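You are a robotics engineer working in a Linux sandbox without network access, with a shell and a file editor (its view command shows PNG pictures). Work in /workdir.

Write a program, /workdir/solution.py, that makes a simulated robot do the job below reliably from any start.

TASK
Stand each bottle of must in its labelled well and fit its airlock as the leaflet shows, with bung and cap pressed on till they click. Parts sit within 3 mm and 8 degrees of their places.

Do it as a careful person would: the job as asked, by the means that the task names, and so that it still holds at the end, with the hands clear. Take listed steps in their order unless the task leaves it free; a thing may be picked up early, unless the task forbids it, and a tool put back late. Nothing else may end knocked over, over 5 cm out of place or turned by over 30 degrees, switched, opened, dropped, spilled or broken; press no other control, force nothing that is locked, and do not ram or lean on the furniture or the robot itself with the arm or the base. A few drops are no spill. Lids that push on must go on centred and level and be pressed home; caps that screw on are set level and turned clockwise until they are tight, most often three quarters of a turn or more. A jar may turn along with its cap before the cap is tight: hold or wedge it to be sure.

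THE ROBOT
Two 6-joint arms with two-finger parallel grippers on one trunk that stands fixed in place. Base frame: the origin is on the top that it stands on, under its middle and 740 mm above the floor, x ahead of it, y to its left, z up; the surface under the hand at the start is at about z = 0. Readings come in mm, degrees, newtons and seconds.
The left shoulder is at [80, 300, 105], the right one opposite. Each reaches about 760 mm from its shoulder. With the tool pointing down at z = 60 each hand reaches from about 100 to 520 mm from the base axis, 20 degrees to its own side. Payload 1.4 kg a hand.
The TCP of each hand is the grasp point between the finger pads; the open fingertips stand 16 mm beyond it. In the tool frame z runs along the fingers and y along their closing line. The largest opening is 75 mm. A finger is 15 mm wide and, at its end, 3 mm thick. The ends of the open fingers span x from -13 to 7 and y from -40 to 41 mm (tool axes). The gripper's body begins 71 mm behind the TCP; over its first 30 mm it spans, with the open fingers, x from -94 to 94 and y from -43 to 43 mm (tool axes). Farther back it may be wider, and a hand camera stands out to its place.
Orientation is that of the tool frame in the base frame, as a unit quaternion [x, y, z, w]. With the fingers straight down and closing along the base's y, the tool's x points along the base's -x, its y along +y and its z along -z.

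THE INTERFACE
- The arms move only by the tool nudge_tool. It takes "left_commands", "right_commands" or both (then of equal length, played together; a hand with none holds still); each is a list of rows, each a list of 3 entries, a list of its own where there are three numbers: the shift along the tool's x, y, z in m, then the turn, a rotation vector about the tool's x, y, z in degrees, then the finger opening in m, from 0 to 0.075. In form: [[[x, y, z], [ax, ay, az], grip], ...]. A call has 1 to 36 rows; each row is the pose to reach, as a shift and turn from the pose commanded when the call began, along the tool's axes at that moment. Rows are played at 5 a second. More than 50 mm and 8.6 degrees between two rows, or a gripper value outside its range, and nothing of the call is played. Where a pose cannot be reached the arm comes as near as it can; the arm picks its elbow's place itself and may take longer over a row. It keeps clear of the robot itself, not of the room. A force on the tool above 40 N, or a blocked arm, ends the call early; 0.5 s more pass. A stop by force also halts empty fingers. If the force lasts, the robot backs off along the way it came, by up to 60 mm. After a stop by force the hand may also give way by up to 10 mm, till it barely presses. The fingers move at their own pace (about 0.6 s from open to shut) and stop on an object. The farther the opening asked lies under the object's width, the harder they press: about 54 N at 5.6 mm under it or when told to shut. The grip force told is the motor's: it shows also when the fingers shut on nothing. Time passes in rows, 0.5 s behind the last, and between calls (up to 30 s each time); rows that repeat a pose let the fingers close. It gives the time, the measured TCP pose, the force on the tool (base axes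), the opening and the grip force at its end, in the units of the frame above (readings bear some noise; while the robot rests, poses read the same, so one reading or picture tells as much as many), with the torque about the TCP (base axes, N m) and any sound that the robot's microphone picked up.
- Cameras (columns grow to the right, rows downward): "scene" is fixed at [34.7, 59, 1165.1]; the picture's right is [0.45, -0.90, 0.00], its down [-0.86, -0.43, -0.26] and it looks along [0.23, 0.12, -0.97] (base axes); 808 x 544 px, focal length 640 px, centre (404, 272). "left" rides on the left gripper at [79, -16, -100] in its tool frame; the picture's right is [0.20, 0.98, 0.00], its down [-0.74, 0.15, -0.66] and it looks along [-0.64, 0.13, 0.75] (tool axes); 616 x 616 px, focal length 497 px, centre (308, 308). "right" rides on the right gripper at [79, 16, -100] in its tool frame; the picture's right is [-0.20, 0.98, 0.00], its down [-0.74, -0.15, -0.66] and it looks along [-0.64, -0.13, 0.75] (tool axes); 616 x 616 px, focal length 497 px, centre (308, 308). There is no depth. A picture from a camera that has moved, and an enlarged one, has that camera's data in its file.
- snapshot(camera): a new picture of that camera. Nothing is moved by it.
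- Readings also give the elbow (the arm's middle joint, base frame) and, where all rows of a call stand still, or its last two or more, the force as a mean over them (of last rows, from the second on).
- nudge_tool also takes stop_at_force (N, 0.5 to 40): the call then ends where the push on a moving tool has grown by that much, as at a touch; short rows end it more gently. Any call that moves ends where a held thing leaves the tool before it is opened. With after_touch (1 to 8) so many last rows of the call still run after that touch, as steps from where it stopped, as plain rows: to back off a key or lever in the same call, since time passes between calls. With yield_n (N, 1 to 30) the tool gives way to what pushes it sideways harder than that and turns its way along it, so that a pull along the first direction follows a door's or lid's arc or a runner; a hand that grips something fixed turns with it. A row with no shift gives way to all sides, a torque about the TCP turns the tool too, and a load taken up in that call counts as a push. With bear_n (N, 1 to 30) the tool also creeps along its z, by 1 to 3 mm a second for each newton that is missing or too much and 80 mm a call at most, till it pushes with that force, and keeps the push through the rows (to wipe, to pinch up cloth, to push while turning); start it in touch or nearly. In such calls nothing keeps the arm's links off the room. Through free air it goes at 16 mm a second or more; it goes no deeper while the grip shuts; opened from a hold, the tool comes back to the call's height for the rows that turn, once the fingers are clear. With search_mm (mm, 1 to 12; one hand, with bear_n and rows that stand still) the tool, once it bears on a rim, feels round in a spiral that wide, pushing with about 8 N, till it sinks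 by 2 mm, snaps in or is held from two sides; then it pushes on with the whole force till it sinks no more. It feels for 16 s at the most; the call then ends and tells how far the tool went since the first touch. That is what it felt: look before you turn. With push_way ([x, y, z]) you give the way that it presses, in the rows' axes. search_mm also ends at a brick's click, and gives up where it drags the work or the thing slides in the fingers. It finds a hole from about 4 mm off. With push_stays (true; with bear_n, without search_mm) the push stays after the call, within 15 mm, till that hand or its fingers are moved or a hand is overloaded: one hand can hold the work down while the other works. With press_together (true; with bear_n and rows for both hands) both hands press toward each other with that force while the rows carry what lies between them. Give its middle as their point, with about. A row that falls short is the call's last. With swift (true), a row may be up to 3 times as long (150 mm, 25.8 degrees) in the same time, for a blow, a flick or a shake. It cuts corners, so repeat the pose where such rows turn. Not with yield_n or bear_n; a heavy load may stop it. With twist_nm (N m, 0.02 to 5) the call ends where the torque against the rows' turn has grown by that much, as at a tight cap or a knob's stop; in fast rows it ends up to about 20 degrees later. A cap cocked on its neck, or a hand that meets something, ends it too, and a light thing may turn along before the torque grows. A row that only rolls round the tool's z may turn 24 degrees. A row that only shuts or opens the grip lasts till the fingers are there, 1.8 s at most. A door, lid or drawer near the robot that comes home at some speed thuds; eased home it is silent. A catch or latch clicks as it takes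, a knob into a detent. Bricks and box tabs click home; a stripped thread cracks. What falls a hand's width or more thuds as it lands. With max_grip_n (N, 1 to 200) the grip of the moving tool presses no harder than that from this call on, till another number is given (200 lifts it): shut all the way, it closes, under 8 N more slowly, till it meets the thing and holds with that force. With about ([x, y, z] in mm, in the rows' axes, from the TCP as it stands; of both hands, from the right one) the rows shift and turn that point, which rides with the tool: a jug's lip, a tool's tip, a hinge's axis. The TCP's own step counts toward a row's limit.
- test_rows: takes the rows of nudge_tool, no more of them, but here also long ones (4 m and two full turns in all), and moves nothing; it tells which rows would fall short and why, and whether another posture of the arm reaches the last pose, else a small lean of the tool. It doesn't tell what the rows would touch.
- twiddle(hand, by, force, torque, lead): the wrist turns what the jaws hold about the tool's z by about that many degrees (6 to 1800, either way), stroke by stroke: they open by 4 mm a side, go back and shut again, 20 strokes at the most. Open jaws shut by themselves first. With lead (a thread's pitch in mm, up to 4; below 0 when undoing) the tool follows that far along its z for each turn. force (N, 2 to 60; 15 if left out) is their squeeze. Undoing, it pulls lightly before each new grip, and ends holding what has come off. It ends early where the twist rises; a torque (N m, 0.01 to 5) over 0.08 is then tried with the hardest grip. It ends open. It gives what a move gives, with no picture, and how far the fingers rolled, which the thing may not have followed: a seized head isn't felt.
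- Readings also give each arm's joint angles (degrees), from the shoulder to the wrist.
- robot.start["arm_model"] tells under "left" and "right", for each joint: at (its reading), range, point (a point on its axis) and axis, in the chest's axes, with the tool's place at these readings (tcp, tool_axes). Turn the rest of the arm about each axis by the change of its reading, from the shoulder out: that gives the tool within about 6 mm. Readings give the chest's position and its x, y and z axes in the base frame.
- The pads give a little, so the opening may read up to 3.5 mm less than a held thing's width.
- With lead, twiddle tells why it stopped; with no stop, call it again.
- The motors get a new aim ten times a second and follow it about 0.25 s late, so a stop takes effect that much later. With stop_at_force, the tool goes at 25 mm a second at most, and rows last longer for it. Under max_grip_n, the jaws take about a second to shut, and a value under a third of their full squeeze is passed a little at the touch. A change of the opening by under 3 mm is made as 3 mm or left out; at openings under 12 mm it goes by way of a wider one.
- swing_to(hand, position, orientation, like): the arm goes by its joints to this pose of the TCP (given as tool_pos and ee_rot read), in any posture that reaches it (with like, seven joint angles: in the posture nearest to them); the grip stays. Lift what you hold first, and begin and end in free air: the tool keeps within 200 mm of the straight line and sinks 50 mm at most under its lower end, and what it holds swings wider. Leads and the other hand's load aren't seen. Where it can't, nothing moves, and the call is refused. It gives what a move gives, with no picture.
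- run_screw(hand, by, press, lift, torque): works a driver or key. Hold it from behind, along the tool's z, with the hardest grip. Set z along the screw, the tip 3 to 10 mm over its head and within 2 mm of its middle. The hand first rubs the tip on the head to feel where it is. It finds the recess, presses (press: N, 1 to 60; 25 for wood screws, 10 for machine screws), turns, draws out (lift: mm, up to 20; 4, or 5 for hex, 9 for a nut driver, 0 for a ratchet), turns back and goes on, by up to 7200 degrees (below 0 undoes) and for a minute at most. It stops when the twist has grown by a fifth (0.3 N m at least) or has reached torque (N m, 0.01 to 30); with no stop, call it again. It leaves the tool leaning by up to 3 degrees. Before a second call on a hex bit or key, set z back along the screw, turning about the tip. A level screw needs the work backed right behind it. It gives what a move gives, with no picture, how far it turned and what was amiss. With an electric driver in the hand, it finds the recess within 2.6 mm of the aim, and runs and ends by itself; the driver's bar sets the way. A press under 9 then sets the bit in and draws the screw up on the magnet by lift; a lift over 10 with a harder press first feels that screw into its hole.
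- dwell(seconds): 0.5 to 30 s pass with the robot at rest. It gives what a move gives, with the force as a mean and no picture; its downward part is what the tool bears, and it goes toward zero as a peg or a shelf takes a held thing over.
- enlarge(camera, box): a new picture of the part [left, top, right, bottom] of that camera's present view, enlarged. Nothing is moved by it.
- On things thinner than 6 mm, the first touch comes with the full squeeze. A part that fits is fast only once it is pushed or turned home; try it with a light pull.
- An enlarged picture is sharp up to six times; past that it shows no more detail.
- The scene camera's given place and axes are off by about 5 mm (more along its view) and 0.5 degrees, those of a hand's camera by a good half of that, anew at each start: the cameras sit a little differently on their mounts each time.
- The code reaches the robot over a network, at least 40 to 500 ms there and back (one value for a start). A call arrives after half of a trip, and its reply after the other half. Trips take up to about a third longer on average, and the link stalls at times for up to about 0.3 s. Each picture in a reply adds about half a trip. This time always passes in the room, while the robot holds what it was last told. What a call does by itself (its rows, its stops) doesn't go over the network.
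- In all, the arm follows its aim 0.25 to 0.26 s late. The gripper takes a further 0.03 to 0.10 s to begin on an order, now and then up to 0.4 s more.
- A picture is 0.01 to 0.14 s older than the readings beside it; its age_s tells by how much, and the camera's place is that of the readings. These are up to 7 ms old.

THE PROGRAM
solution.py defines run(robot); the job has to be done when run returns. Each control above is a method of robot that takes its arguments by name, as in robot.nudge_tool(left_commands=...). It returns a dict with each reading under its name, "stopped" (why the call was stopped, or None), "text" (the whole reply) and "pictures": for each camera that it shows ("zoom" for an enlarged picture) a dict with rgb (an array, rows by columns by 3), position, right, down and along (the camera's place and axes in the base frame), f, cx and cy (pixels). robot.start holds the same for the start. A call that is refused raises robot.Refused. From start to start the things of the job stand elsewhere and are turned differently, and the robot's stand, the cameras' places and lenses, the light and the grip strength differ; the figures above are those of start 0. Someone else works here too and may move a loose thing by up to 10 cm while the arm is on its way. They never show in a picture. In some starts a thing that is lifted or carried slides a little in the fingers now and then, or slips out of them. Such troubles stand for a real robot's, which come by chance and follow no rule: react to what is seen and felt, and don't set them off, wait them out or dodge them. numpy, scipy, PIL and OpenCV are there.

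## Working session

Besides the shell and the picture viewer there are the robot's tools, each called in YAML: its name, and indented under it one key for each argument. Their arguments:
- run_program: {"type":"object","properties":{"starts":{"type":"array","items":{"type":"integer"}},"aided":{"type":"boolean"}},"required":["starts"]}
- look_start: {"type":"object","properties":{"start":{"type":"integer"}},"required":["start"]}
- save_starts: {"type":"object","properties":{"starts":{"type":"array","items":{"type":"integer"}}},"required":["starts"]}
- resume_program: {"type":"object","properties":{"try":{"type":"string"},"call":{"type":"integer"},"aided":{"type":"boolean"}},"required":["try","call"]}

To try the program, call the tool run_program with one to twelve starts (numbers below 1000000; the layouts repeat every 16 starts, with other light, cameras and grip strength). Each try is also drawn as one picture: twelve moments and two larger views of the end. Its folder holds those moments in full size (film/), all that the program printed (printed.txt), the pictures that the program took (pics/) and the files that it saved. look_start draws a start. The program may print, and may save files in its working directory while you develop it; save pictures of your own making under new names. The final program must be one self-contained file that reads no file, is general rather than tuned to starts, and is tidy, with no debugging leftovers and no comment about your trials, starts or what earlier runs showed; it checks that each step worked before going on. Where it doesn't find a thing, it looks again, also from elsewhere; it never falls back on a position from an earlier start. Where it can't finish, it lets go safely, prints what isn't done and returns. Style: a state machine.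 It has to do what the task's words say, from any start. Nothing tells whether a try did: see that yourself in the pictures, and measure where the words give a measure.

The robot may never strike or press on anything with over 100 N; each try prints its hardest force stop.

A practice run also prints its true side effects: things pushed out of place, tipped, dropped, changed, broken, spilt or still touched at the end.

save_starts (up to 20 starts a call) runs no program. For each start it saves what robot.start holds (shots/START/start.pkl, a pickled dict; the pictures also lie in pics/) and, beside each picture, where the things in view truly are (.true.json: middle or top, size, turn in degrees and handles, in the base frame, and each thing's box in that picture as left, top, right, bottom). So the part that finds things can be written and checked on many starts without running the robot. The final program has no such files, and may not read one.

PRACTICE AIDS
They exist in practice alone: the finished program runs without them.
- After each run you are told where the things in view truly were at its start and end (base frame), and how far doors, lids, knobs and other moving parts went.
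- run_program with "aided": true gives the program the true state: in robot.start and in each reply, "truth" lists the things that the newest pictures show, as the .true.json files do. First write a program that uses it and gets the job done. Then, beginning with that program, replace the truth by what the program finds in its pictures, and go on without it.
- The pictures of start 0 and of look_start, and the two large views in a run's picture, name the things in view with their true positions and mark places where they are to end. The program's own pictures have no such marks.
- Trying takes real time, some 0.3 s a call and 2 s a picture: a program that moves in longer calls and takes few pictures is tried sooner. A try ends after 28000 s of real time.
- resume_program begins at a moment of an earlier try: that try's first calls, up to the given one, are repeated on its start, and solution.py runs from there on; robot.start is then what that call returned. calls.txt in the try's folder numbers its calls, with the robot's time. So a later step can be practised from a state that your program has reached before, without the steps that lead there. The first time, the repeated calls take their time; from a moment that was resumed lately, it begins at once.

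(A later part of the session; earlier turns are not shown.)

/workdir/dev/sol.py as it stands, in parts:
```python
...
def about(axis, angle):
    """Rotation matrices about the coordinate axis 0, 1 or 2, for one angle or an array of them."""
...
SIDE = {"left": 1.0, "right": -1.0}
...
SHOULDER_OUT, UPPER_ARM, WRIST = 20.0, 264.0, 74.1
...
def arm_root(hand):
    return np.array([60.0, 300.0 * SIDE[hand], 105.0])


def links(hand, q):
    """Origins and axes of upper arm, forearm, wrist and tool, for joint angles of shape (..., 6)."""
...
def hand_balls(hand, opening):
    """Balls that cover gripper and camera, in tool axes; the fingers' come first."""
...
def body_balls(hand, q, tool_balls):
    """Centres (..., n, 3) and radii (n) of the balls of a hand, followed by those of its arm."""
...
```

View /workdir/v/a.png

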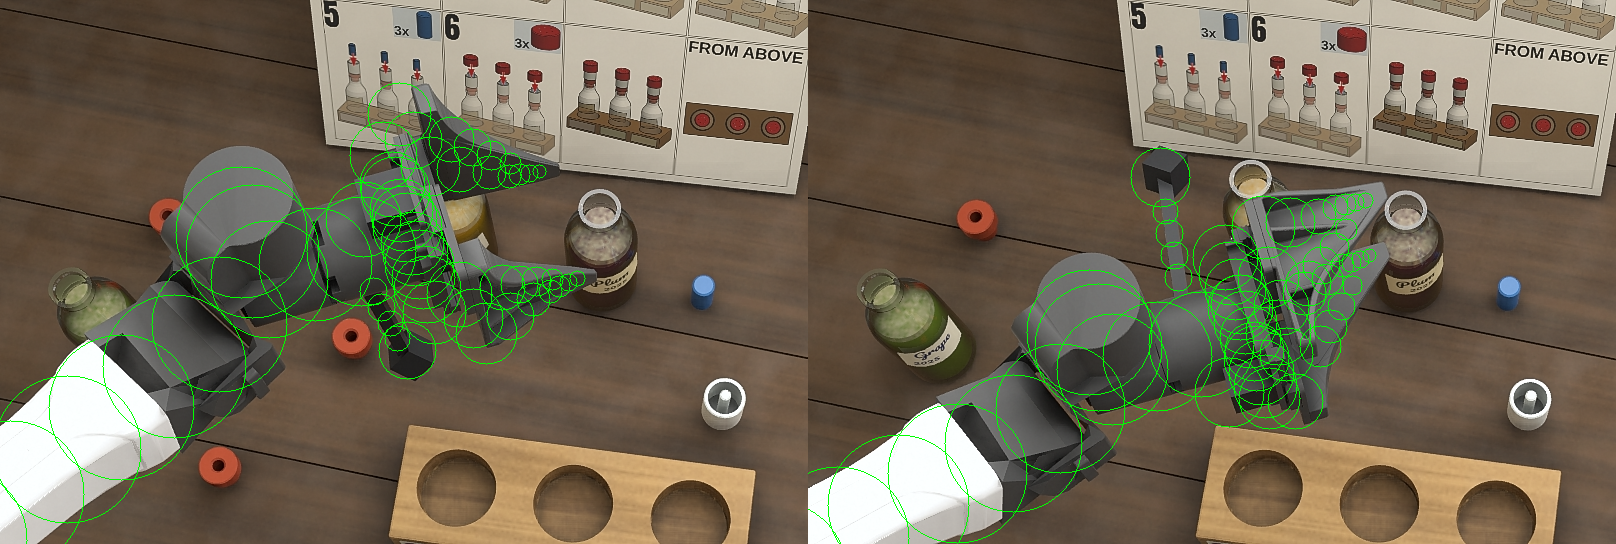

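```bash
cd /workdir; ls; ls src dev runs; wc -l src/* dev/*.py; cat src/10_base.py
```

```text
dev
pics
runs
shots
solution.py
src
start0
v
dev:
__pycache__
build.py
devlog.py
dims.py
dims2.py
dims3.py
e_survey.py
exp.py
f1.py
kin.py
mont.py
sol.py
t1.py
vis0.py

runs:
002_start1
003_start1
004_start12
005_start12
006_start0
006_start3
006_start4
006_start5
007_start0
007_start5
008_start16
008_start19
008_start20
008_start21
008_start23
008_start24
008_start25
008_start30

src:
10_base.py
20_kin.py
30_arm.py
  117 src/10_base.py
  106 src/20_kin.py
  157 src/30_arm.py
    7 dev/build.py
   26 dev/devlog.py
   42 dev/dims.py
   17 dev/dims2.py
   21 dev/dims3.py
   37 dev/e_survey.py
   38 dev/exp.py
    8 dev/f1.py
   39 dev/kin.py
   13 dev/mont.py
  378 dev/sol.py
   16 dev/t1.py
   93 dev/vis0.py
 1115 total
"""Stand three bottles of must in their labelled wells and fit their airlocks.

The scene camera gives a rough map of the table. Every grasp and every fit is then steered by the
hand's own camera, which finds the outlines of the known parts. Lengths are in mm; angles are in
degrees unless a helper says otherwise.
"""
import itertools
from dataclasses import dataclass, field

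import cv2
import numpy as np
from scipy import ndimage
from scipy.spatial.transform import Rotation

UP = np.array([0.0, 0.0, 1.0])


# ---------------------------------------------------------------------------------------------
# Geometry
# ---------------------------------------------------------------------------------------------

def norm(v):
    return np.linalg.norm(v, axis=-1)


def unit(v):
    v = np.asarray(v, float)
    return v / np.maximum(norm(v), 1e-12)[..., None]


def wrap(angle):
    return (angle + 180.0) % 360.0 - 180.0


def heading(v):
    return np.degrees(np.arctan2(v[1], v[0]))


def level(azimuth):
    """The horizontal unit vector with this heading."""
    return np.array([np.cos(np.radians(azimuth)), np.sin(np.radians(azimuth)), 0.0])


def angle_between(a, b):
    return np.degrees(np.arccos(np.clip(unit(a) @ unit(b), -1.0, 1.0)))


def about(axis, angle):
    """Rotation matrices about the coordinate axis 0, 1 or 2, for one angle or an array of them."""
    c, s = np.cos(np.radians(angle)), np.sin(np.radians(angle))
    i, j = (axis + 1) % 3, (axis + 2) % 3
    rot = np.zeros(np.shape(angle) + (3, 3))
    rot[..., axis, axis] = 1.0
    rot[..., i, i], rot[..., i, j], rot[..., j, i], rot[..., j, j] = c, -s, s, c
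    return rot


def turn(vector):
    return Rotation.from_rotvec(vector, degrees=True).as_matrix()


def turn_vector(rot):
    return Rotation.from_matrix(rot).as_rotvec(degrees=True)


def aligning(a, b):
    """The least rotation that takes the direction a to b."""
    axis = np.cross(unit(a), unit(b))
    if norm(axis) < 1e-9:
        axis = np.cross(a, [0.6, 0.8, 0.0])
    return turn(unit(axis) * angle_between(a, b))


@dataclass
class Pose:
    pos: np.ndarray
    rot: np.ndarray = field(default_factory=lambda: np.eye(3))

    @property
    def axis(self):
        return self.rot[:, 2]

    def apply(self, points):
        return np.asarray(points, float) @ self.rot.T + self.pos

    def local(self, points):
        return (np.asarray(points, float) - self.pos) @ self.rot

    def along(self, distance):
        return self.pos + distance * self.axis

    def inverse(self):
        return Pose(-self.pos @ self.rot, self.rot.T)

    def __matmul__(self, other):
        return Pose(self.apply(other.pos), self.rot @ other.rot)

    def shifted(self, shift):
        return Pose(self.pos + shift, self.rot)

    def turned(self, rot, centre):
        return Pose(centre + rot @ (self.pos - centre), rot @ self.rot)

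    def towards(self, other, share):
        return Pose(self.pos + share * (other.pos - self.pos),
                    turn(share * turn_vector(other.rot @ self.rot.T)) @ self.rot)

    def apart(self, other):
        """Distance and angle to another pose."""
        return norm(other.pos - self.pos), norm(turn_vector(other.rot @ self.rot.T))


def tool_rot(azimuth, tilt):
    """Fingers leaning by tilt from straight down towards azimuth, their closing line level."""
    return about(2, azimuth) @ about(1, 180.0 - np.asarray(tilt, float))
```

```bash
cd /workdir; cat src/20_kin.py src/30_arm.py
```

```text
# ---------------------------------------------------------------------------------------------
# The robot's kinematics and shape
# ---------------------------------------------------------------------------------------------

SIDE = {"left": 1.0, "right": -1.0}
LIMITS = np.array([[-148, 173], [-88, 118], [2, 175], [-88, 88], [2, 178], [-118, 118]], float)
SHOULDER_OUT, UPPER_ARM, WRIST = 20.0, 264.0, 74.1
FOREARM = np.array([-60.0, 0.0, 245.0])
HAND = np.array([44.0, 0.0, 166.2])
WIDE_OPEN = 75.0


def arm_root(hand):
    return np.array([60.0, 300.0 * SIDE[hand], 105.0])


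def links(hand, q):
    """Origins and axes of upper arm, forearm, wrist and tool, for joint angles of shape (..., 6)."""
    q, side = np.asarray(q, float), SIDE[hand]
    trunk = about(2, -side * q[..., 0])
    upper = trunk @ about(1, q[..., 1])
    fore = upper @ about(1, q[..., 2])
    wrist = fore @ about(1, q[..., 3])
    tool = wrist @ about(0, -side * (q[..., 4] - 90.0)) @ about(2, -side * q[..., 5])
    shoulder = arm_root(hand) + SHOULDER_OUT * trunk[..., 0]
    elbow = shoulder + UPPER_ARM * upper[..., 2]
    pivot = elbow + fore @ FOREARM
    tcp = pivot + WRIST * wrist[..., 2] + tool @ HAND
    return (shoulder, upper), (elbow, fore), (pivot, wrist), (tcp, tool)


def forward(hand, q):
    return Pose(*links(hand, q)[3])


def inverse(hand, pos, rot):
    """Joint angles for tool poses of any leading shape; NaN where the arm is too short."""
    side = SIDE[hand]
    reach = pos - rot @ HAND - arm_root(hand)
    yaw = np.degrees(np.arctan2(reach[..., 1], reach[..., 0]))
    flat = about(2, -yaw) @ rot
    pitch = np.degrees(np.arctan2(flat[..., 0, 2], flat[..., 2, 2])) % 360.0
    rest = about(1, -pitch) @ flat
    out = norm(reach[..., :2]) - SHOULDER_OUT - WRIST * np.sin(np.radians(pitch))
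    high = reach[..., 2] - WRIST * np.cos(np.radians(pitch))
    fore = norm(FOREARM)
    cosine = (out ** 2 + high ** 2 - UPPER_ARM ** 2 - fore ** 2) / (2 * UPPER_ARM * fore)
    bend = np.arccos(np.where(abs(cosine) <= 1, cosine, np.nan))
    shoulder = np.degrees(np.arctan2(out, high)
                          - np.arctan2(fore * np.sin(bend), UPPER_ARM + fore * np.cos(bend)))
    elbow = np.degrees(bend + np.arctan2(-FOREARM[0], FOREARM[2]))
    return np.stack([-side * yaw, shoulder, elbow, pitch - shoulder - elbow,
                     90.0 - side * np.degrees(np.arctan2(-rest[..., 1, 2], rest[..., 2, 2])),
                     -side * np.degrees(np.arctan2(-rest[..., 0, 1], rest[..., 0, 0]))], -1)


def joint_room(q):
    """Degrees left to the nearest joint limit; a nearly straight elbow counts as a limit."""
    room = np.minimum(q - LIMITS[:, 0], LIMITS[:, 1] - q).min(-1)
    return np.nan_to_num(np.minimum(room, (q[..., 2] - 26.0) / 2), nan=-99.0)


def jacobian(hand, q):
    """Shift (mm) and turn (degrees) of the tool for one degree of each joint."""
    here = forward(hand, q)
    pos, rot = links(hand, q + 0.01 * np.eye(6))[3]
    return np.hstack([pos - here.pos, turn_vector(rot @ here.rot.T)]).T / 0.01


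def beads(start, end, count):
    """A row of balls (x, y, z, radius) from one ball to another."""
    return np.linspace(np.array(start, float), np.array(end, float), count)


def hand_balls(hand, opening):
    """Balls that cover gripper and camera, in tool axes; the fingers' come first."""
    balls = []
    for sign in (1, -1):
        y = opening / 2
        finger = np.vstack([beads([-1, y + 1.5, 11, 5], [-1, y + 4, -8, 8], 4),
                            beads([-6, y + 8, -20, 11], [-10, y + 22, -54, 19], 3),
                            beads([-17, y + 4, -6, 7], [-48, y + 13, -38, 14], 4),
                            beads([-42, y + 24, -60, 19], [-84, y + 22, -63, 20], 2)])
        balls.append(finger * [1, sign, 1, 1])
    balls += [beads([x, -36, -80, 20], [x, 36, -80, 20], 4) for x in (-10, -44, -78)]
    side = -16 * SIDE[hand]
    balls += [beads([-44, 0, -110, 33], [-44, 0, -166, 35], 3), [[-80, 0, -102, 22]],
              beads([5, side / 4, -112, 9], [58, side, -108, 9], 4), [[83, side, -105, 20]]]
    return np.vstack(balls)


FINGER_BALLS = 26
ARM_BALLS = (beads([0, 0, 60, 40], [0, 0, 264, 48], 6),
             np.vstack([[[-35, 0, 15, 50]], beads([-60, 0, 55, 40], [-60, 0, 245, 42], 6)]),
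             np.array([[-38, 0, 74, 38], [-78, 0, 74, 38], [0, 0, 35, 40]], float))


def body_balls(hand, q, tool_balls):
    """Centres (..., n, 3) and radii (n) of the balls of a hand, followed by those of its arm."""
    frames = links(hand, q)
    groups = list(zip((frames[3],) + frames[:3], (tool_balls,) + ARM_BALLS))
    centres = [origin[..., None, :] + balls[:, :3] @ np.swapaxes(axes, -1, -2)
               for (origin, axes), balls in groups]
    return np.concatenate(centres, -2), np.concatenate([balls[:, 3] for _, balls in groups])


# ---------------------------------------------------------------------------------------------
# Moving the arms
# ---------------------------------------------------------------------------------------------

class Setback(Exception):
    """A step did not work out; the job looks again and takes it up anew."""


class Link:
    """The robot's controls, with the latest readings kept."""

    def __init__(self, robot):
        self.robot = robot
        self.readings = robot.start

    def call(self, control, **arguments):
        reply = getattr(self.robot, control)(**arguments)
        if "left_tool_pos" in reply:
            self.readings = reply
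        return reply

    def picture(self, camera, box=None):
        if box is None:
            return self.call("snapshot", camera=camera)["pictures"][camera]
        return self.call("enlarge", camera=camera, box=[int(b) for b in box])["pictures"]["zoom"]


class Arm:
    """One arm. Its joints stop short of their aim by friction and hang off it under load; both are
    learnt from the readings and added to the commands."""

    FRICTION = np.array([0.4, 0.8, 0.65, 0.9, 0.55, 0.7])
    SCATTER = np.array([0.15, 0.2, 0.3, 0.12, 0.08, 0.1])
    ROWS = 36

    def __init__(self, link, hand):
        self.link, self.hand = link, hand
        self.aim = self.pose
        self.grip = WIDE_OPEN
        self.sag = np.zeros(6)
        self.friction = self.FRICTION.copy()
        self.doubt = np.tile(np.diag([0.5, 0.04]), (6, 1, 1))

    def reading(self, name):
        return self.link.readings[f"{self.hand}_{name}"]

    @property
    def pose(self):
        return Pose(np.array(self.reading("tool_pos")), Rotation.from_quat(self.reading("ee_rot")).as_matrix())

    @property
    def joints(self):
        coarse = np.delete(self.reading("joint angles"), 2)
        fine = self.solve(self.pose)
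        return fine if np.all(abs(fine - coarse) < 0.4) else coarse

    @property
    def opening(self):
        return self.reading("opening")

    @property
    def force(self):
        return np.array(self.link.readings.get(f"{self.hand}_mean force", self.reading("contact_force")))

    def solve(self, pose):
        return inverse(self.hand, pose.pos, pose.rot)

    def rows(self, start, poses):
        steps = [start.inverse() @ pose for pose in poses]
        return {f"{self.hand}_commands":
                [[(step.pos / 1000).tolist(), turn_vector(step.rot).tolist(), self.grip / 1000] for step in steps]}

    def play(self, poses, **options):
        """Commands the poses in turn. Returns the last reply; raises if the arm is stopped."""
        path, last = [], self.aim
        for pose in poses:
            distance, angle = last.apart(pose)
            count = int(max(distance / 45, angle / 8)) + 1
            path += [last.towards(pose, (k + 1) / count) for k in range(count)]
            last = pose
        for first in range(0, len(path), self.ROWS):
            chunk = path[first:first + self.ROWS]
            reply = self.link.call("nudge_tool", **self.rows(self.aim, chunk), **options)
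            self.aim = chunk[-1]
            if reply["stopped"] or "out of reach" in reply["text"]:
                self.aim = self.pose
                raise Setback(f"the {self.hand} arm was stopped: {reply['stopped'] or 'out of reach'}")
        return reply

    def hold(self, rows=3, **options):
        return self.play([self.aim] * rows, **options)

    def set_grip(self, opening, **options):
        self.grip = float(np.clip(opening, 0.0, WIDE_OPEN))
        return self.hold(2, **options)

    def load_changed(self):
        self.doubt[1:4, 0, 0] += 1.0

    def follow(self, path, settle=3, **options):
        """Takes the joints through the rows of path, each pushed past its friction."""
        path = np.asarray(path)
        start = self.joints
        steps = np.diff(np.vstack([start, path]), axis=0)
        ways = np.zeros_like(steps)
        for k, step in enumerate(steps):
            ways[k] = np.where(abs(step) > 0.02, np.sign(step), ways[k - 1] if k else 0.0)
        ways *= abs(path - start).max(0) > 0.06
        aims = list(path + ways * self.friction)
        aims += [aims[-1]] * settle + [path[-1]]
        reply = self.play([forward(self.hand, np.clip(q - self.sag, *LIMITS.T)) for q in aims], **options)
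        self.learn(ways[-1], self.joints - path[-1], abs(steps).sum(0).max())
        return reply

    def learn(self, ways, miss, travel):
        """A Kalman step on each moved joint's sag and friction."""
        self.doubt += np.diag([0.002 + min(0.02 * travel, 0.5) ** 2, 0.001])
        for j in np.flatnonzero(ways):
            sense = np.array([1.0, -ways[j]])
            gain = self.doubt[j] @ sense / (sense @ self.doubt[j] @ sense + self.SCATTER[j] ** 2)
            change = gain * np.clip(miss[j], -4.0, 4.0)
            self.sag[j] = np.clip(self.sag[j] + change[0], -8.0, 8.0)
            self.friction[j] = np.clip(self.friction[j] + change[1], 0.1, 2.5)
            self.doubt[j] -= np.outer(gain, sense @ self.doubt[j])

    def line(self, goal, step=12.0):
        """Joint rows for a straight move of the tool that eases in and out."""
        here = self.pose
        distance, angle = here.apart(goal)
        count = int(1.3 * max(distance / step, 4 * angle / step)) + 1
        shares = 0.5 - 0.5 * np.cos(np.pi * np.arange(1, count + 1) / count)
        path = np.array([self.solve(here.towards(goal, share)) for share in shares])
        if np.isnan(path).any() or (abs(np.clip(path, *LIMITS.T) - path) > 1.0).any():
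            raise Setback(f"the {self.hand} arm cannot reach along that line")
        return path

    def glide(self, goal, step=12.0, **options):
        return self.follow(self.line(goal, step), **options)

    def swing(self, q):
        """Goes to the joint angles q in short swings; also makes the commanded pose known again."""
        start = self.joints
        count = int(abs(q - start).max() / 30) + 1
        for k in range(count):
            way = start + (q - start) * (k + 1) / count
            pose = forward(self.hand, way)
            reply = self.link.call("swing_to", hand=self.hand, position=pose.pos.tolist(),
                                   orientation=Rotation.from_matrix(pose.rot).as_quat().tolist(),
                                   like=np.insert(way, 2, 0.0).tolist())
            self.aim = pose
            if reply["stopped"]:
                self.aim = self.pose
                raise Setback(f"the {self.hand} arm was stopped: {reply['stopped']}")
        self.sag[:] = 0.0
        self.load_changed()
```

```bash
cd /workdir; cat dev/e_survey.py dev/devlog.py dev/build.py dev/vis0.py dev/mont.py; cat v/layouts.txt | head -80
```

```text
import vis0
def park_choices(hand,v):
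    Q=np.array([[a,b,c,d,90,0] for a in(-50,-25,0,25,50) for b in(-60,-45,-30,-15,0) for c in (35,60,85,110,135,160) for d in(-70,-40,-10,20,50)],float)
    C,R=body_balls(hand,Q,hand_balls(hand,75)[::3])
    y=C[...,1]*SIDE[hand]
    F=links(hand,Q); r6=((F[2][0]+WRIST*F[2][1][...,2]-arm_root(hand))*about(2,-SIDE[hand]*Q[:,0])[...,0]).sum(1)
    ok=((C[...,0]-R>-300)&(C[...,0]+R<480)&(y+R<415)&(y-R>90)).all(1)&(C[:,:17,2]-R[:17]>250).all(1)&(r6>70)&(Q[:,1:4].sum(1)>15)
    Q,C=Q[ok],C[ok]
    G=np.array([[x,y,20] for x in range(60,680,30) for y in range(-750,850,30)],float); uv=v.project(G); G=G[(uv>0).all(1)&(uv<[v.w,v.h]).all(1)]
    D=unit(G-v.pos); rel=C-v.pos; t=rel@D.T
    hid=(((rel**2).sum(-1)[...,None]-t**2<(R[:,None]+15)**2)&(t>0)).any(1)
    return Q,hid
def run(robot):
    L=Link(robot); A={h:Arm(L,h) for h in SIDE}; sc=robot.start['pictures']['scene']; v=vis0.View(sc)
    for h,a in A.items():
        P=a.pose; ax=links(h,a.joints)[2][1][:,1]
        a.play([P.shifted([0,0,20]),Pose(P.pos+[0,0,150],turn(-45*ax)@P.rot)])
    for g in (75,40,0):
        for h,a in A.items(): a.set_grip(g); L.picture(h)
    for a in A.values(): a.set_grip(75)
    a=A['left']; rng=np.random.default_rng(0); P0=Pose(np.array([380,250,260.]),tool_rot(-10,40))
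    for k in range(0):
        G=P0.shifted(rng.normal(size=3)*(15 if k<5 else 3)); a.glide(G); say('glide',a.pose.pos-G.pos,a.joints-a.solve(G),a.sag,a.friction)
    seen={}
    for k in range(2):
        for h,a in A.items():
            Q,hid=park_choices(h,v)
            cost=(hid&seen.get(h,True)).sum(1)+.1*hid.sum(1); b=cost.argmin(); seen[h]=hid[b]
            try: a.follow(np.linspace(a.joints,Q[b],int(abs(a.joints-Q[b]).max()/5)+2)[1:]); say(h,Q[b],a.joints,cost[b])
            except (Setback,robot.Refused) as e: say('refused',e,a.joints)
        L.picture('scene')
        if k==0:
            for x in (0,368):
                for y in (0,248): L.picture('scene',[x,y,x+440,y+296])
    c=np.array(truth(L,'bottle holder')[0]['centre']); uv=v.project(c); w=170*v.f/v.depth(c)
    L.picture('scene',np.clip([*(uv-w),*(uv+w)],0,[808,544]*2))
    save_log(robot)
# ---- development logging ----
import sys, pickle, builtins, time as _time
sys.path.insert(0,'/workdir/dev')
np.set_printoptions(precision=2,suppress=True,linewidth=170)
_LOG=[]; _out=open('dev.txt','w'); _N=[0]
def say(*a): builtins.print('[%d]'%_N[0],*a,file=_out,flush=True)
_call=Link.call
def _logged(self,control,**k):
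    _N[0]+=1
    try: r=_call(self,control,**k)
    except Exception as e: say('EXC',control,repr(e)); raise
    d=dict(r)
    if 'pictures' in d: d['pictures']={c:{**p,'rgb':cv2.imencode('.png',p['rgb'])[1] if KEEP_PICS else None} for c,p in d['pictures'].items()}
    _LOG.append((_N[0],control,k,d))
    if 'left_tool_pos' in r:
        extra=[l for l in r['text'].split('\n') if not l.startswith(('left_','right_','chest','time_s','left joints','right joints','head pan'))]
        if extra or r['stopped']: say('   text:',r['stopped'],extra)
    return r
KEEP_PICS=True
Link.call=_logged
def save_log(robot):
    pickle.dump((robot.start,_LOG),open('log.pkl','wb'))
def truth(link,name=None):
    for n,c,k,r in _LOG[::-1]:
        if 'truth' in r: return [t for t in r['truth'] if name is None or name in t['name']]
    return [t for t in link.robot.start.get('truth',[]) if name is None or name in t['name']]
import glob,sys
def build(tail=None,out='/workdir/solution.py'):
    s=''.join(open(f).read() for f in sorted(glob.glob('/workdir/src/*.py')))
    if tail: s+='\n\n'+''.join(open('/workdir/dev/'+t).read()+'\n' for t in tail)
    open(out,'w').write(s.rstrip()+'\n')
if __name__=='__main__':
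    build(None,'/workdir/dev/sol.py'); build(sys.argv[1:] or None)
import numpy as np, cv2
from scipy import ndimage
from scipy.spatial.transform import Rotation as Rot
def unit(v):
    v=np.asarray(v,float); return v/np.maximum(np.linalg.norm(v,axis=-1,keepdims=True),1e-12)
def rotm(w): return Rot.from_rotvec(w).as_matrix()
class View:
    def __init__(s,pic):
        s.rgb=pic['rgb'].astype(np.float32); s.h,s.w=s.rgb.shape[:2]
        s.pos=np.array(pic['position'],float)
        u,_,vt=np.linalg.svd(np.array([pic['right'],pic['down'],pic['along']],float).T); s.R=u@vt
        s.f=pic['f']; s.c=np.array([pic['cx'],pic['cy']])-.5
        s.smooth=cv2.GaussianBlur(s.rgb,(0,0),.8)
    def project(s,P):
        d=(np.asarray(P,float)-s.pos)@s.R
        return s.c+s.f*d[...,:2]/np.maximum(d[...,2:],1e-3)
    def depth(s,P): return (np.asarray(P,float)-s.pos)@s.R[:,2]
    def ray(s,uv):
        uv=(np.asarray(uv,float)-s.c)/s.f
        return unit(np.concatenate([uv,np.ones_like(uv[...,:1])],-1)@s.R.T)
    def hit(s,uv,z):
        d=s.ray(uv); return s.pos+d*((z-s.pos[2])/d[...,2:])
    def sample(s,uv,img=None):
        uv=uv.astype(np.float32); sh=uv.shape[:-1]; uv=uv.reshape(sh[0],-1,2)
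        o=cv2.remap(s.smooth if img is None else img,uv[...,0],uv[...,1],cv2.INTER_LINEAR,borderMode=cv2.BORDER_REPLICATE)
        return o.reshape(sh+o.shape[2:])
class Lathe:
    def __init__(s,prof):
        s.p=np.array(prof,float); d=np.diff(s.p,axis=0); s.n=unit(np.c_[d[:,1],-d[:,0]]); s.len=np.linalg.norm(d,axis=1)
        s.z0=s.p[:,1].min(); s.top=s.p[:,1].max(); s.r=s.p[:,0].max()
        s.mask=np.zeros((int((s.top-s.z0)*10)+5,int(s.r*10)+5),np.uint8)
        cv2.fillPoly(s.mask,[np.round((s.p-[0,s.z0-.2])*10).astype(np.int32)],1)
        s.mask=cv2.erode(s.mask,np.ones((3,3),np.uint8))>0
    def inside(s,P):
        i=np.clip(np.round((P[...,2]-s.z0+.2)*10).astype(int),0,s.mask.shape[0]-1)
        j=np.clip(np.round(np.hypot(P[...,0],P[...,1])*10).astype(int),0,s.mask.shape[1]-1)
        return s.mask[i,j]
    def blocked(s,P,D,start=.5):
        t=np.arange(start,2.6*s.r,max(.5,s.r/30))
        return s.inside(P[:,None]+D[:,None]*t[:,None]).any(1)
    def points(s,eye,step,fixed=None):
        """rows: segment, fraction, phi, type"""
        rho,a0=np.hypot(eye[0],eye[1]),np.arctan2(eye[1],eye[0]); out=[]
        face=lambda k,i,c:s.n[k,0]*(rho*c-s.p[i,0])+s.n[k,1]*(eye[2]-s.p[i,1])>0
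        for i in range(1,len(s.p)-1):
            r=s.p[i,0]
            if r<.5: continue
            m=max(8,int(2*np.pi*r/step)); ph=(np.arange(m)+.5)*2*np.pi/m
            f0,f1=face(i-1,i,np.cos(ph)),face(i,i,np.cos(ph))
            turn=s.n[i-1,0]*s.n[i,1]-s.n[i-1,1]*s.n[i,0]
            sil=(f0^f1)&(turn>0); cre=f0&f1&(abs(turn)>.45)
            for sel,ty in((sil,0),(cre,2)):
                out+=[(i,0,p+a0,ty) for p in ph[sel]]
        for k in range(len(s.n)):
            if s.n[k,0]<.05 or s.len[k]<1.5: continue
            c=(s.p[k,0]-s.n[k,1]*(eye[2]-s.p[k,1])/s.n[k,0])/max(rho,1e-6)
            if abs(c)>=1: continue
            m=max(1,int(s.len[k]/step))
            out+=[(k,(j+.5)/m,a0+sg*np.arccos(c),1) for j in range(m) for sg in(1,-1)]
        A=np.array(out); P,T,N=s.at(A); D=unit(eye-P)
        ok=~s.blocked(P+.1*N,D)
        A,P,T,N,D=A[ok],P[ok],T[ok],N[ok],D[ok]
        outer=(A[:,3]<2)&~s.blocked(P+.3*N,-D)
        return A,P,T,N,outer
    def at(s,A):
        k=A[:,0].astype(int); rz=s.p[k]+(s.p[k+1]-s.p[k])*A[:,1:2]; c,n=np.cos(A[:,2]),np.sin(A[:,2])
        up=lambda v:np.c_[v[:,0]*c,v[:,0]*n,v[:,1]]
        limb=A[:,3:4]==1
        T=np.where(limb,up(unit(s.p[k+1]-s.p[k])),np.c_[-n,c,0*c])
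        N=up(np.where(limb,s.n[k],unit(s.n[k]+s.n[k-1])))
        return up(rz),T,N
def normals(v,P,T,N):
    uv=v.project(P); t=unit(v.project(P+.1*T)-uv); n=np.c_[t[:,1],-t[:,0]]
    n*=np.where(((v.project(P+.1*N)-uv)*n).sum(1)<0,-1,1)[:,None]
    return uv,n
def find_edges(v,uv,n,reach):
    L=int(np.ceil(reach))+3; k=np.arange(-L,L+1.); t=np.c_[-n[:,1],n[:,0]]
    pr=v.sample(uv[:,None,None]+n[:,None,None]*k[None,:,None,None]+t[:,None,None]*np.array([-1.5,0,1.5])[None,None,:,None]).mean(2)
    g=np.linalg.norm(pr[:,2:]-pr[:,:-2],axis=2)/2
    c=g[:,1:-1]; kk=k[2:-2]
    peak=(c>=g[:,:-2])&(c>g[:,2:])
    sc=peak*np.sqrt(c)*np.exp(-.5*(kk/reach)**2)
    b=sc.argmax(1); i=np.arange(len(b)); a,m,z=g[i,b],g[i,b+1],g[i,b+2]
    d=kk[b]+np.clip(.5*(a-z)/np.minimum(a-2*m+z,-1e-6),-.5,.5)
    return d,m*peak[i,b]
def draw(v,uv,col,img=None,sc=1):
    img=cv2.resize(v.rgb[...,::-1].astype(np.uint8),None,fx=sc,fy=sc) if img is None else img
    for p in uv:
        if np.isfinite(p).all() and abs(p).max()<5000: cv2.circle(img,tuple(np.round(((p+.5)*sc-.5)*8).astype(int).tolist()),8,col,-1,cv2.LINE_AA,3)
    return img
def load(path):
    import json
    p=json.load(open(path[:-4]+'.json')); p['rgb']=cv2.imread(path)[...,::-1]; return View(p)
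import sys,cv2,numpy as np
def mont(out,files,cols=3,size=None,label=True):
    ims=[]
    for f in files:
        im=cv2.imread(f) if isinstance(f,str) else f.copy()
        if isinstance(f,str) and label: cv2.putText(im,f.split('/')[-1],(5,18),0,.55,(0,255,255),1)
        if size: im=cv2.resize(im,(int(im.shape[1]*size/im.shape[0]),size),interpolation=cv2.INTER_AREA)
        ims.append(im)
    H=max(i.shape[0] for i in ims); W=max(i.shape[1] for i in ims); rows=(len(ims)+cols-1)//cols
    o=np.zeros((H*rows,W*cols,3),np.uint8)
    for k,i in enumerate(ims): o[k//cols*H:k//cols*H+i.shape[0],k%cols*W:k%cols*W+i.shape[1]]=i
    cv2.imwrite(out,o)
if __name__=='__main__': mont(sys.argv[1],sys.argv[4:],int(sys.argv[2]),int(sys.argv[3]) or None)
4.12.0 2.3.5
1.16.1
[(544, 808, 3), (544, 808, 3), (544, 808, 3), (544, 808, 3)]
[(544, 808, 3), (544, 808, 3), (544, 808, 3), (544, 808, 3)]
[(544, 808, 3), (544, 808, 3), (544, 808, 3), (544, 808, 3)]
[(544, 808, 3), (544, 808, 3), (544, 808, 3), (544, 808, 3)]
--- 0 {"position": [34.7, 59.0, 1165.1], "right": [0.4459, -0.8951, 0.0], "down": [-0.8639, -0.4304, -0.2616], "along": [0.2341, 0.1166, -0.9652], "f": 640.3, "cx": 404.0, "cy": 272.0, "age_s": 0.097}
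   airlock bell [215, 55, 17] [19.0, 19.0, 33.0] 24.0 0
   airlock bell [392, -212, 17] [19.0, 19.0, 33.0] 153.0 0
   airlock bell [524, -177, 17] [19.0, 19.0, 33.0] 77.0 0
   airlock cap [261, -76, 12] [41.0, 41.0, 24.0] -95.0 0
   airlock cap [599, -41, 12] [41.0, 41.0, 24.0] -127.0 0
   airlock cup [169, -84, 32] [34.0, 34.0, 64.0] 111.0 0
   airlock cup [323, -251, 32] [34.0, 34.0, 64.0] 118.0 0
   airlock cup [540, -229, 17] [34.0, 34.0, 64.0] -141.0 90
   airlock holder [451, -237, 15] [202.0, 52.0, 30.0] -92.0 0
   bottle holder [294, 241, 19] [288.0, 96.0, 38.0] 76.0 0
   grape must bottle [486, 436, 71] [60.0, 60.0, 142.0] 124.0 0
   plum must bottle [368, -8, 71] [60.0, 60.0, 142.0] -62.0 0
   quince must bottle [308, 494, 71] [60.0, 60.0, 142.0] -150.0 0
   rubber bung [155, 445, 14] [32.0, 32.0, 28.0] 136.0 0
   rubber bung [408, 464, 14] [32.0, 32.0, 28.0] -148.0 0
   rubber bung [470, 218, 14] [32.0, 32.0, 28.0] 75.0 0
--- 1 {"position": [56.6, 181.4, 1070.2], "right": [-0.4667, -0.8844, 0.0], "down": [-0.8459, 0.4464, -0.2918], "along": [0.2581, -0.1362, -0.9565], "f": 474.3, "cx": 404.0, "cy": 272.0, "age_s": 0.021}
   airlock bell [192, -140, 17] [19.0, 19.0, 33.0] 176.0 0
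   airlock bell [419, 96, 17] [19.0, 19.0, 33.0] -128.0 0
   airlock bell [535, -265, 17] [19.0, 19.0, 33.0] 41.0 0
   airlock cap [290, -308, 12] [41.0, 41.0, 24.0] -162.0 0
   airlock cap [358, -460, 12] [41.0, 41.0, 24.0] 32.0 0
   airlock cap [406, -106, 12] [41.0, 41.0, 24.0] 30.0 0
   airlock cup [115, -55, 32] [34.0, 34.0, 64.0] -158.0 0
   airlock cup [344, -215, 32] [34.0, 34.0, 64.0] -52.0 0
   airlock cup [505, -76, 32] [34.0, 34.0, 64.0] -90.0 0
   bottle holder [299, 87, 19] [288.0, 96.0, 38.0] -93.0 0
   grape must bottle [282, 395, 71] [60.0, 60.0, 142.0] 95.0 0
   plum must bottle [414, 304, 71] [60.0, 60.0, 142.0] 145.0 0
   quince must bottle [496, -1, 71] [60.0, 60.0, 142.0] -112.0 0
   rubber bung [187, 185, 14] [32.0, 32.0, 28.0] -158.0 0
   rubber bung [216, 269, 14] [32.0, 32.0, 28.0] 71.0 0
   rubber bung [619, 239, 14] [32.0, 32.0, 28.0] 113.0 0
--- 2 {"position": [-3.3, -17.0, 1093.2], "right": [0.2946, -0.9556, 0.0], "down": [-0.8999, -0.2775, -0.3364], "along": [0.3214, 0.0991, -0.9417], "f": 726.7, "cx": 404.0, "cy": 272.0, "age_s": 0.025}
   airlock bell [199, -212, 17] [19.0, 19.0, 33.0] -9.0 0
   airlock bell [370, -92, 17] [19.0, 19.0, 33.0] 77.0 0
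   airlock bell [388, 196, 17] [19.0, 19.0, 33.0] -169.0 0
   airlock cap [216, -345, 12] [41.0, 41.0, 24.0] -65.0 0
   airlock cap [226, -56, 12] [41.0, 41.0, 24.0] -53.0 0
   airlock cap [394, -383, 12] [41.0, 41.0, 24.0] 117.0 0
   airlock cup [128, -182, 32] [34.0, 34.0, 64.0] -85.0 0
   airlock cup [425, -279, 32] [34.0, 34.0, 64.0] -21.0 0
   airlock cup [501, -98, 40] [34.0, 34.0, 64.0] -100.0 0
   bottle holder [282, 137, 19] [288.0, 96.0, 38.0] -85.0 0
   grape must bottle [505, 281, 71] [60.0, 60.0, 142.0] 120.0 0
   plum must bottle [409, 84, 71] [60.0, 60.0, 142.0] -105.0 0
   quince must bottle [280, 513, 71] [60.0, 60.0, 142.0] -130.0 0
   rubber bung [110, 136, 14] [32.0, 32.0, 28.0] 142.0 0
   rubber bung [303, 363, 14] [32.0, 32.0, 28.0] 87.0 0
   rubber bung [408, 284, 14] [32.0, 32.0, 28.0] -107.0 0
--- 3 {"position": [-94.1, -20.7, 626.1], "right": [-0.3, -0.9539, 0.0], "down": [-0.8214, 0.2583, -0.5085], "along": [0.4851, -0.1525, -0.861], "f": 341.4, "cx": 404.0, "cy": 272.0, "age_s": 0.037}
   airlock bell [294, -285, 17] [19.0, 19.0, 33.0] -17.0 0
   airlock bell [334, -413, 17] [19.0, 19.0, 33.0] 142.0 0
   airlock bell [489, -302, 17] [19.0, 19.0, 33.0] 69.0 0
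   airlock cap [311, -352, 12] [41.0, 41.0, 24.0] 93.0 0
   airlock cap [323, -714, 12] [41.0, 41.0, 24.0] 101.0 0
   airlock cap [336, -225, 12] [41.0, 41.0, 24.0] -70.0 0
   airlock cup [135, -582, 32] [34.0, 34.0, 64.0] 118.0 0
   airlock cup [307, -572, 32] [34.0, 34.0, 64.0] -57.0 0
   airlock cup [397, -226, 32] [34.0, 34.0, 64.0] 5.0 0
   bottle holder [210, -116, 19] [288.0, 96.0, 38.0] -176.0 0
   grape must bottle [108, 68, 71] [60.0, 60.0, 142.0] -48.0 0
   plum must bottle [419, 28, 71] [60.0, 60.0, 142.0] 172.0 0
   quince must bottle [439, -107, 71] [60.0, 60.0, 142.0] 8.0 0
   rubber bung [163, -264, 14] [32.0, 32.0, 28.0] -72.0 0
   rubber bung [445, 163, 14] [32.0, 32.0, 28.0] 65.0 0
   rubber bung [518, 245, 14] [32.0, 32.0, 28.0] -54.0 0
--- 4 {"position": [-109.5, -512.1, 983.7], "right": [0.7851, -0.6194, 0.0], "down": [-0.5347, -0.6777, -0.5048], "along": [0.3127, 0.3963, -0.8632], "f": 526.7, "cx": 404.0, "cy": 272.0, "age_s": 0.093}
   airlock bell [152, -125, 17] [19.0, 19.0, 33.0] -94.0 0
   airlock bell [193, -404, 17] [19.0, 19.0, 33.0] 116.0 0
   airlock bell [358, -307, 17] [19.0, 19.0, 33.0] 6.0 0
   airlock cap [271, -375, 12] [41.0, 41.0, 24.0] 176.0 0
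   airlock cap [330, -514, 12] [41.0, 41.0, 24.0] -140.0 0
```

View /workdir/start0/pics/000_scene.png

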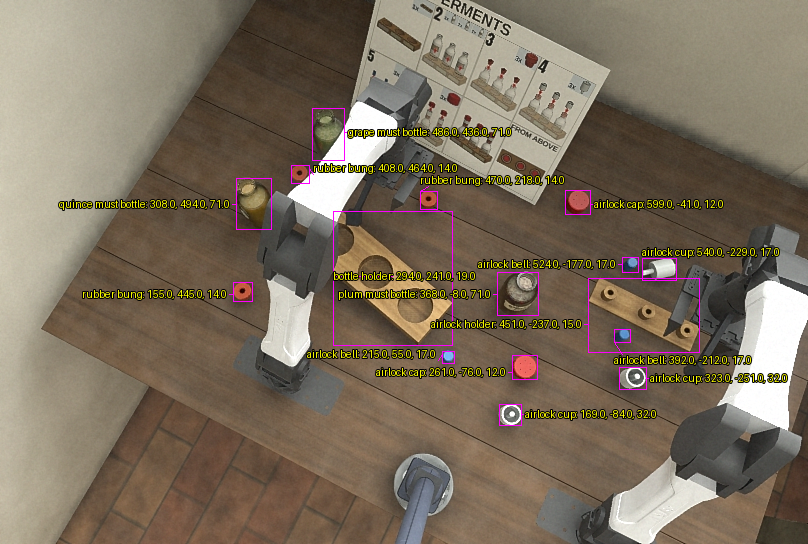

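```bash
cd /workdir; cat > dev/t2.py <<'E'
import sys; sys.path.insert(0,'dev')
from sol import *
import pickle, vis0
hand='left'
Q=np.array([[a,b,c,d,90,0] for a in(-50,-25,0,25,50) for b in(-60,-45,-30,-15,0) for c in (35,60,85,110,135,160) for d in(-70,-40,-10,20,50)],float)
print(len(hand_balls(hand,75)))
C,R=body_balls(hand,Q,hand_balls(hand,75)[::3])
y=C[...,1]*SIDE[hand]
F=links(hand,Q); r6=((F[2][0]+WRIST*F[2][1][...,2]-arm_root(hand))*about(2,-SIDE[hand]*Q[:,0])[...,0]).sum(1)
print((C[...,0]-R>-300).all(1).sum(),(C[...,0]+R<480).all(1).sum(),(y+R<415).all(1).sum(),(y-R>90).all(1).sum(),(C[:,:16,2]-R[:16]>250).all(1).sum(),(r6>70).sum(),(Q[:,1:4].sum(1)>15).sum())
E
python3 dev/build.py; python3 dev/t2.py; ls runs/007_start0 runs/007_start0/pics; cat runs/007_start0/dev.txt | head -30
```

```text
47
708 710 382 606 520 465 545
runs/007_start0:
calls.txt
dev.txt
film
film.png
log.pkl
pics
printed.txt
solution.py

runs/007_start0/pics:
000_left.json
000_left.png
000_right.json
000_right.png
000_scene.json
000_scene.png
005_left.json
005_left.png
007_right.json
007_right.png
009_left.json
009_left.png
012_right.json
012_right.png
014_left.json
014_left.png
016_right.json
016_right.png
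048_scene.json
048_scene.png
049_zoom.json
049_zoom.png
050_zoom.json
050_zoom.png
051_zoom.json
051_zoom.png
052_zoom.json
052_zoom.png
056_scene.json
056_scene.png
057_zoom.json
057_zoom.png
[18] glide [-0.49  0.58 -3.11] [-0.14 -0.02  0.58 -0.13 -0.1   0.01] [-0.13 -0.02  0.53 -0.12 -0.09  0.01] [0.41 0.8  0.66 0.9  0.56 0.7 ]
[19] glide [0.53 0.04 1.98] [-0.03  0.16 -0.56  0.25  0.01  0.08] [-0.14  0.06  0.26 -0.   -0.09  0.05] [0.41 0.86 0.8  1.01 0.56 0.67]
[20] glide [ 0.54 -0.81  1.06] [ 0.21 -0.06 -0.06 -0.17  0.18  0.01] [-0.03  0.04  0.24 -0.08  0.01  0.05] [0.49 0.86 0.81 0.98 0.64 0.67]
[21] glide [ 0.48 -0.15  0.88] [-0.07 -0.1   0.01 -0.21 -0.15 -0.04] [-0.07 -0.    0.24 -0.2  -0.09  0.03] [0.51 0.85 0.8  1.02 0.67 0.68]
[22] glide [-0.52 -0.62  0.99] [ 0.17 -0.12 -0.09  0.08  0.06  0.01] [ 0.03 -0.06  0.21 -0.15 -0.05  0.04] [0.53 0.84 0.81 1.03 0.68 0.68]
[23] glide [-1.   -0.17 -2.35] [ 0.11  0.01  0.35  0.09  0.09 -0.05] [ 0.11 -0.06  0.37 -0.09  0.03  0.  ] [0.54 0.84 0.87 1.02 0.68 0.68]
[24] glide [ 0.47  0.47 -1.21] [-0.06  0.28 -0.09  0.14  0.11  0.14] [ 0.08  0.04  0.34 -0.09  0.09  0.07] [0.54 0.81 0.86 1.02 0.69 0.68]
[25] glide [-0.8  -0.2  -0.35] [-0.01 -0.23  0.31 -0.12 -0.1   0.13] [ 0.08 -0.03  0.41 -0.09  0.04  0.13] [0.54 0.83 0.88 1.02 0.72 0.64]
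[26] glide [ 0.39 -0.08  0.53] [-0.02  0.34 -0.53  0.41 -0.09 -0.12] [0.07 0.08 0.28 0.11 0.01 0.09] [0.54 0.9  0.97 1.12 0.7  0.62]
[27] glide [0.97 0.37 1.44] [-0.12  0.18 -0.43  0.1  -0.05  0.01] [ 0.04  0.13  0.2   0.14 -0.01  0.09] [0.56 0.93 1.02 1.09 0.72 0.62]
[28] glide [0.53 0.83 0.98] [-0.21 -0.11 -0.01 -0.18 -0.11 -0.07] [ 0.04  0.1   0.19  0.09 -0.01  0.07] [0.56 0.91 1.02 1.05 0.72 0.6 ]
[29] glide [ 0.28 -0.24 -0.07] [ 0.19 -0.07  0.14 -0.2   0.32  0.06] [0.09 0.09 0.22 0.02 0.13 0.09] [0.59 0.93 1.03 1.1  0.8  0.61]
[30] glide [0.36 0.39 1.15] [-0.09 -0.11 -0.04 -0.14  0.01  0.13] [ 0.07  0.07  0.22 -0.01  0.13  0.13] [0.61 0.91 1.03 1.12 0.8  0.58]
[31] glide [-0.28  0.78  0.06] [-0.05  0.12 -0.22  0.31  0.07 -0.33] [0.06 0.09 0.18 0.07 0.16 0.02] [0.62 0.89 1.01 1.08 0.78 0.64]
[34] EXC swing_to Refused('it found no way there; nothing moved')
[34] refused it found no way there; nothing moved [-11.2 -50.2  87.7  10.1  91.4  -1.7]
[37] EXC swing_to Refused('it found no way there; nothing moved')
[37] refused it found no way there; nothing moved [  0.3 -50.6  88.    9.   89.6   0.2]
[44] EXC swing_to Refused('it found no way there; nothing moved')
[44] refused it found no way there; nothing moved [-12.5 -50.1  88.    8.8  90.9  -1.3]
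[45] EXC swing_to Refused('it found no way there; nothing moved')
[45] refused it found no way there; nothing moved [ -0.4 -50.3  88.4   7.4  89.7   0.2]
```

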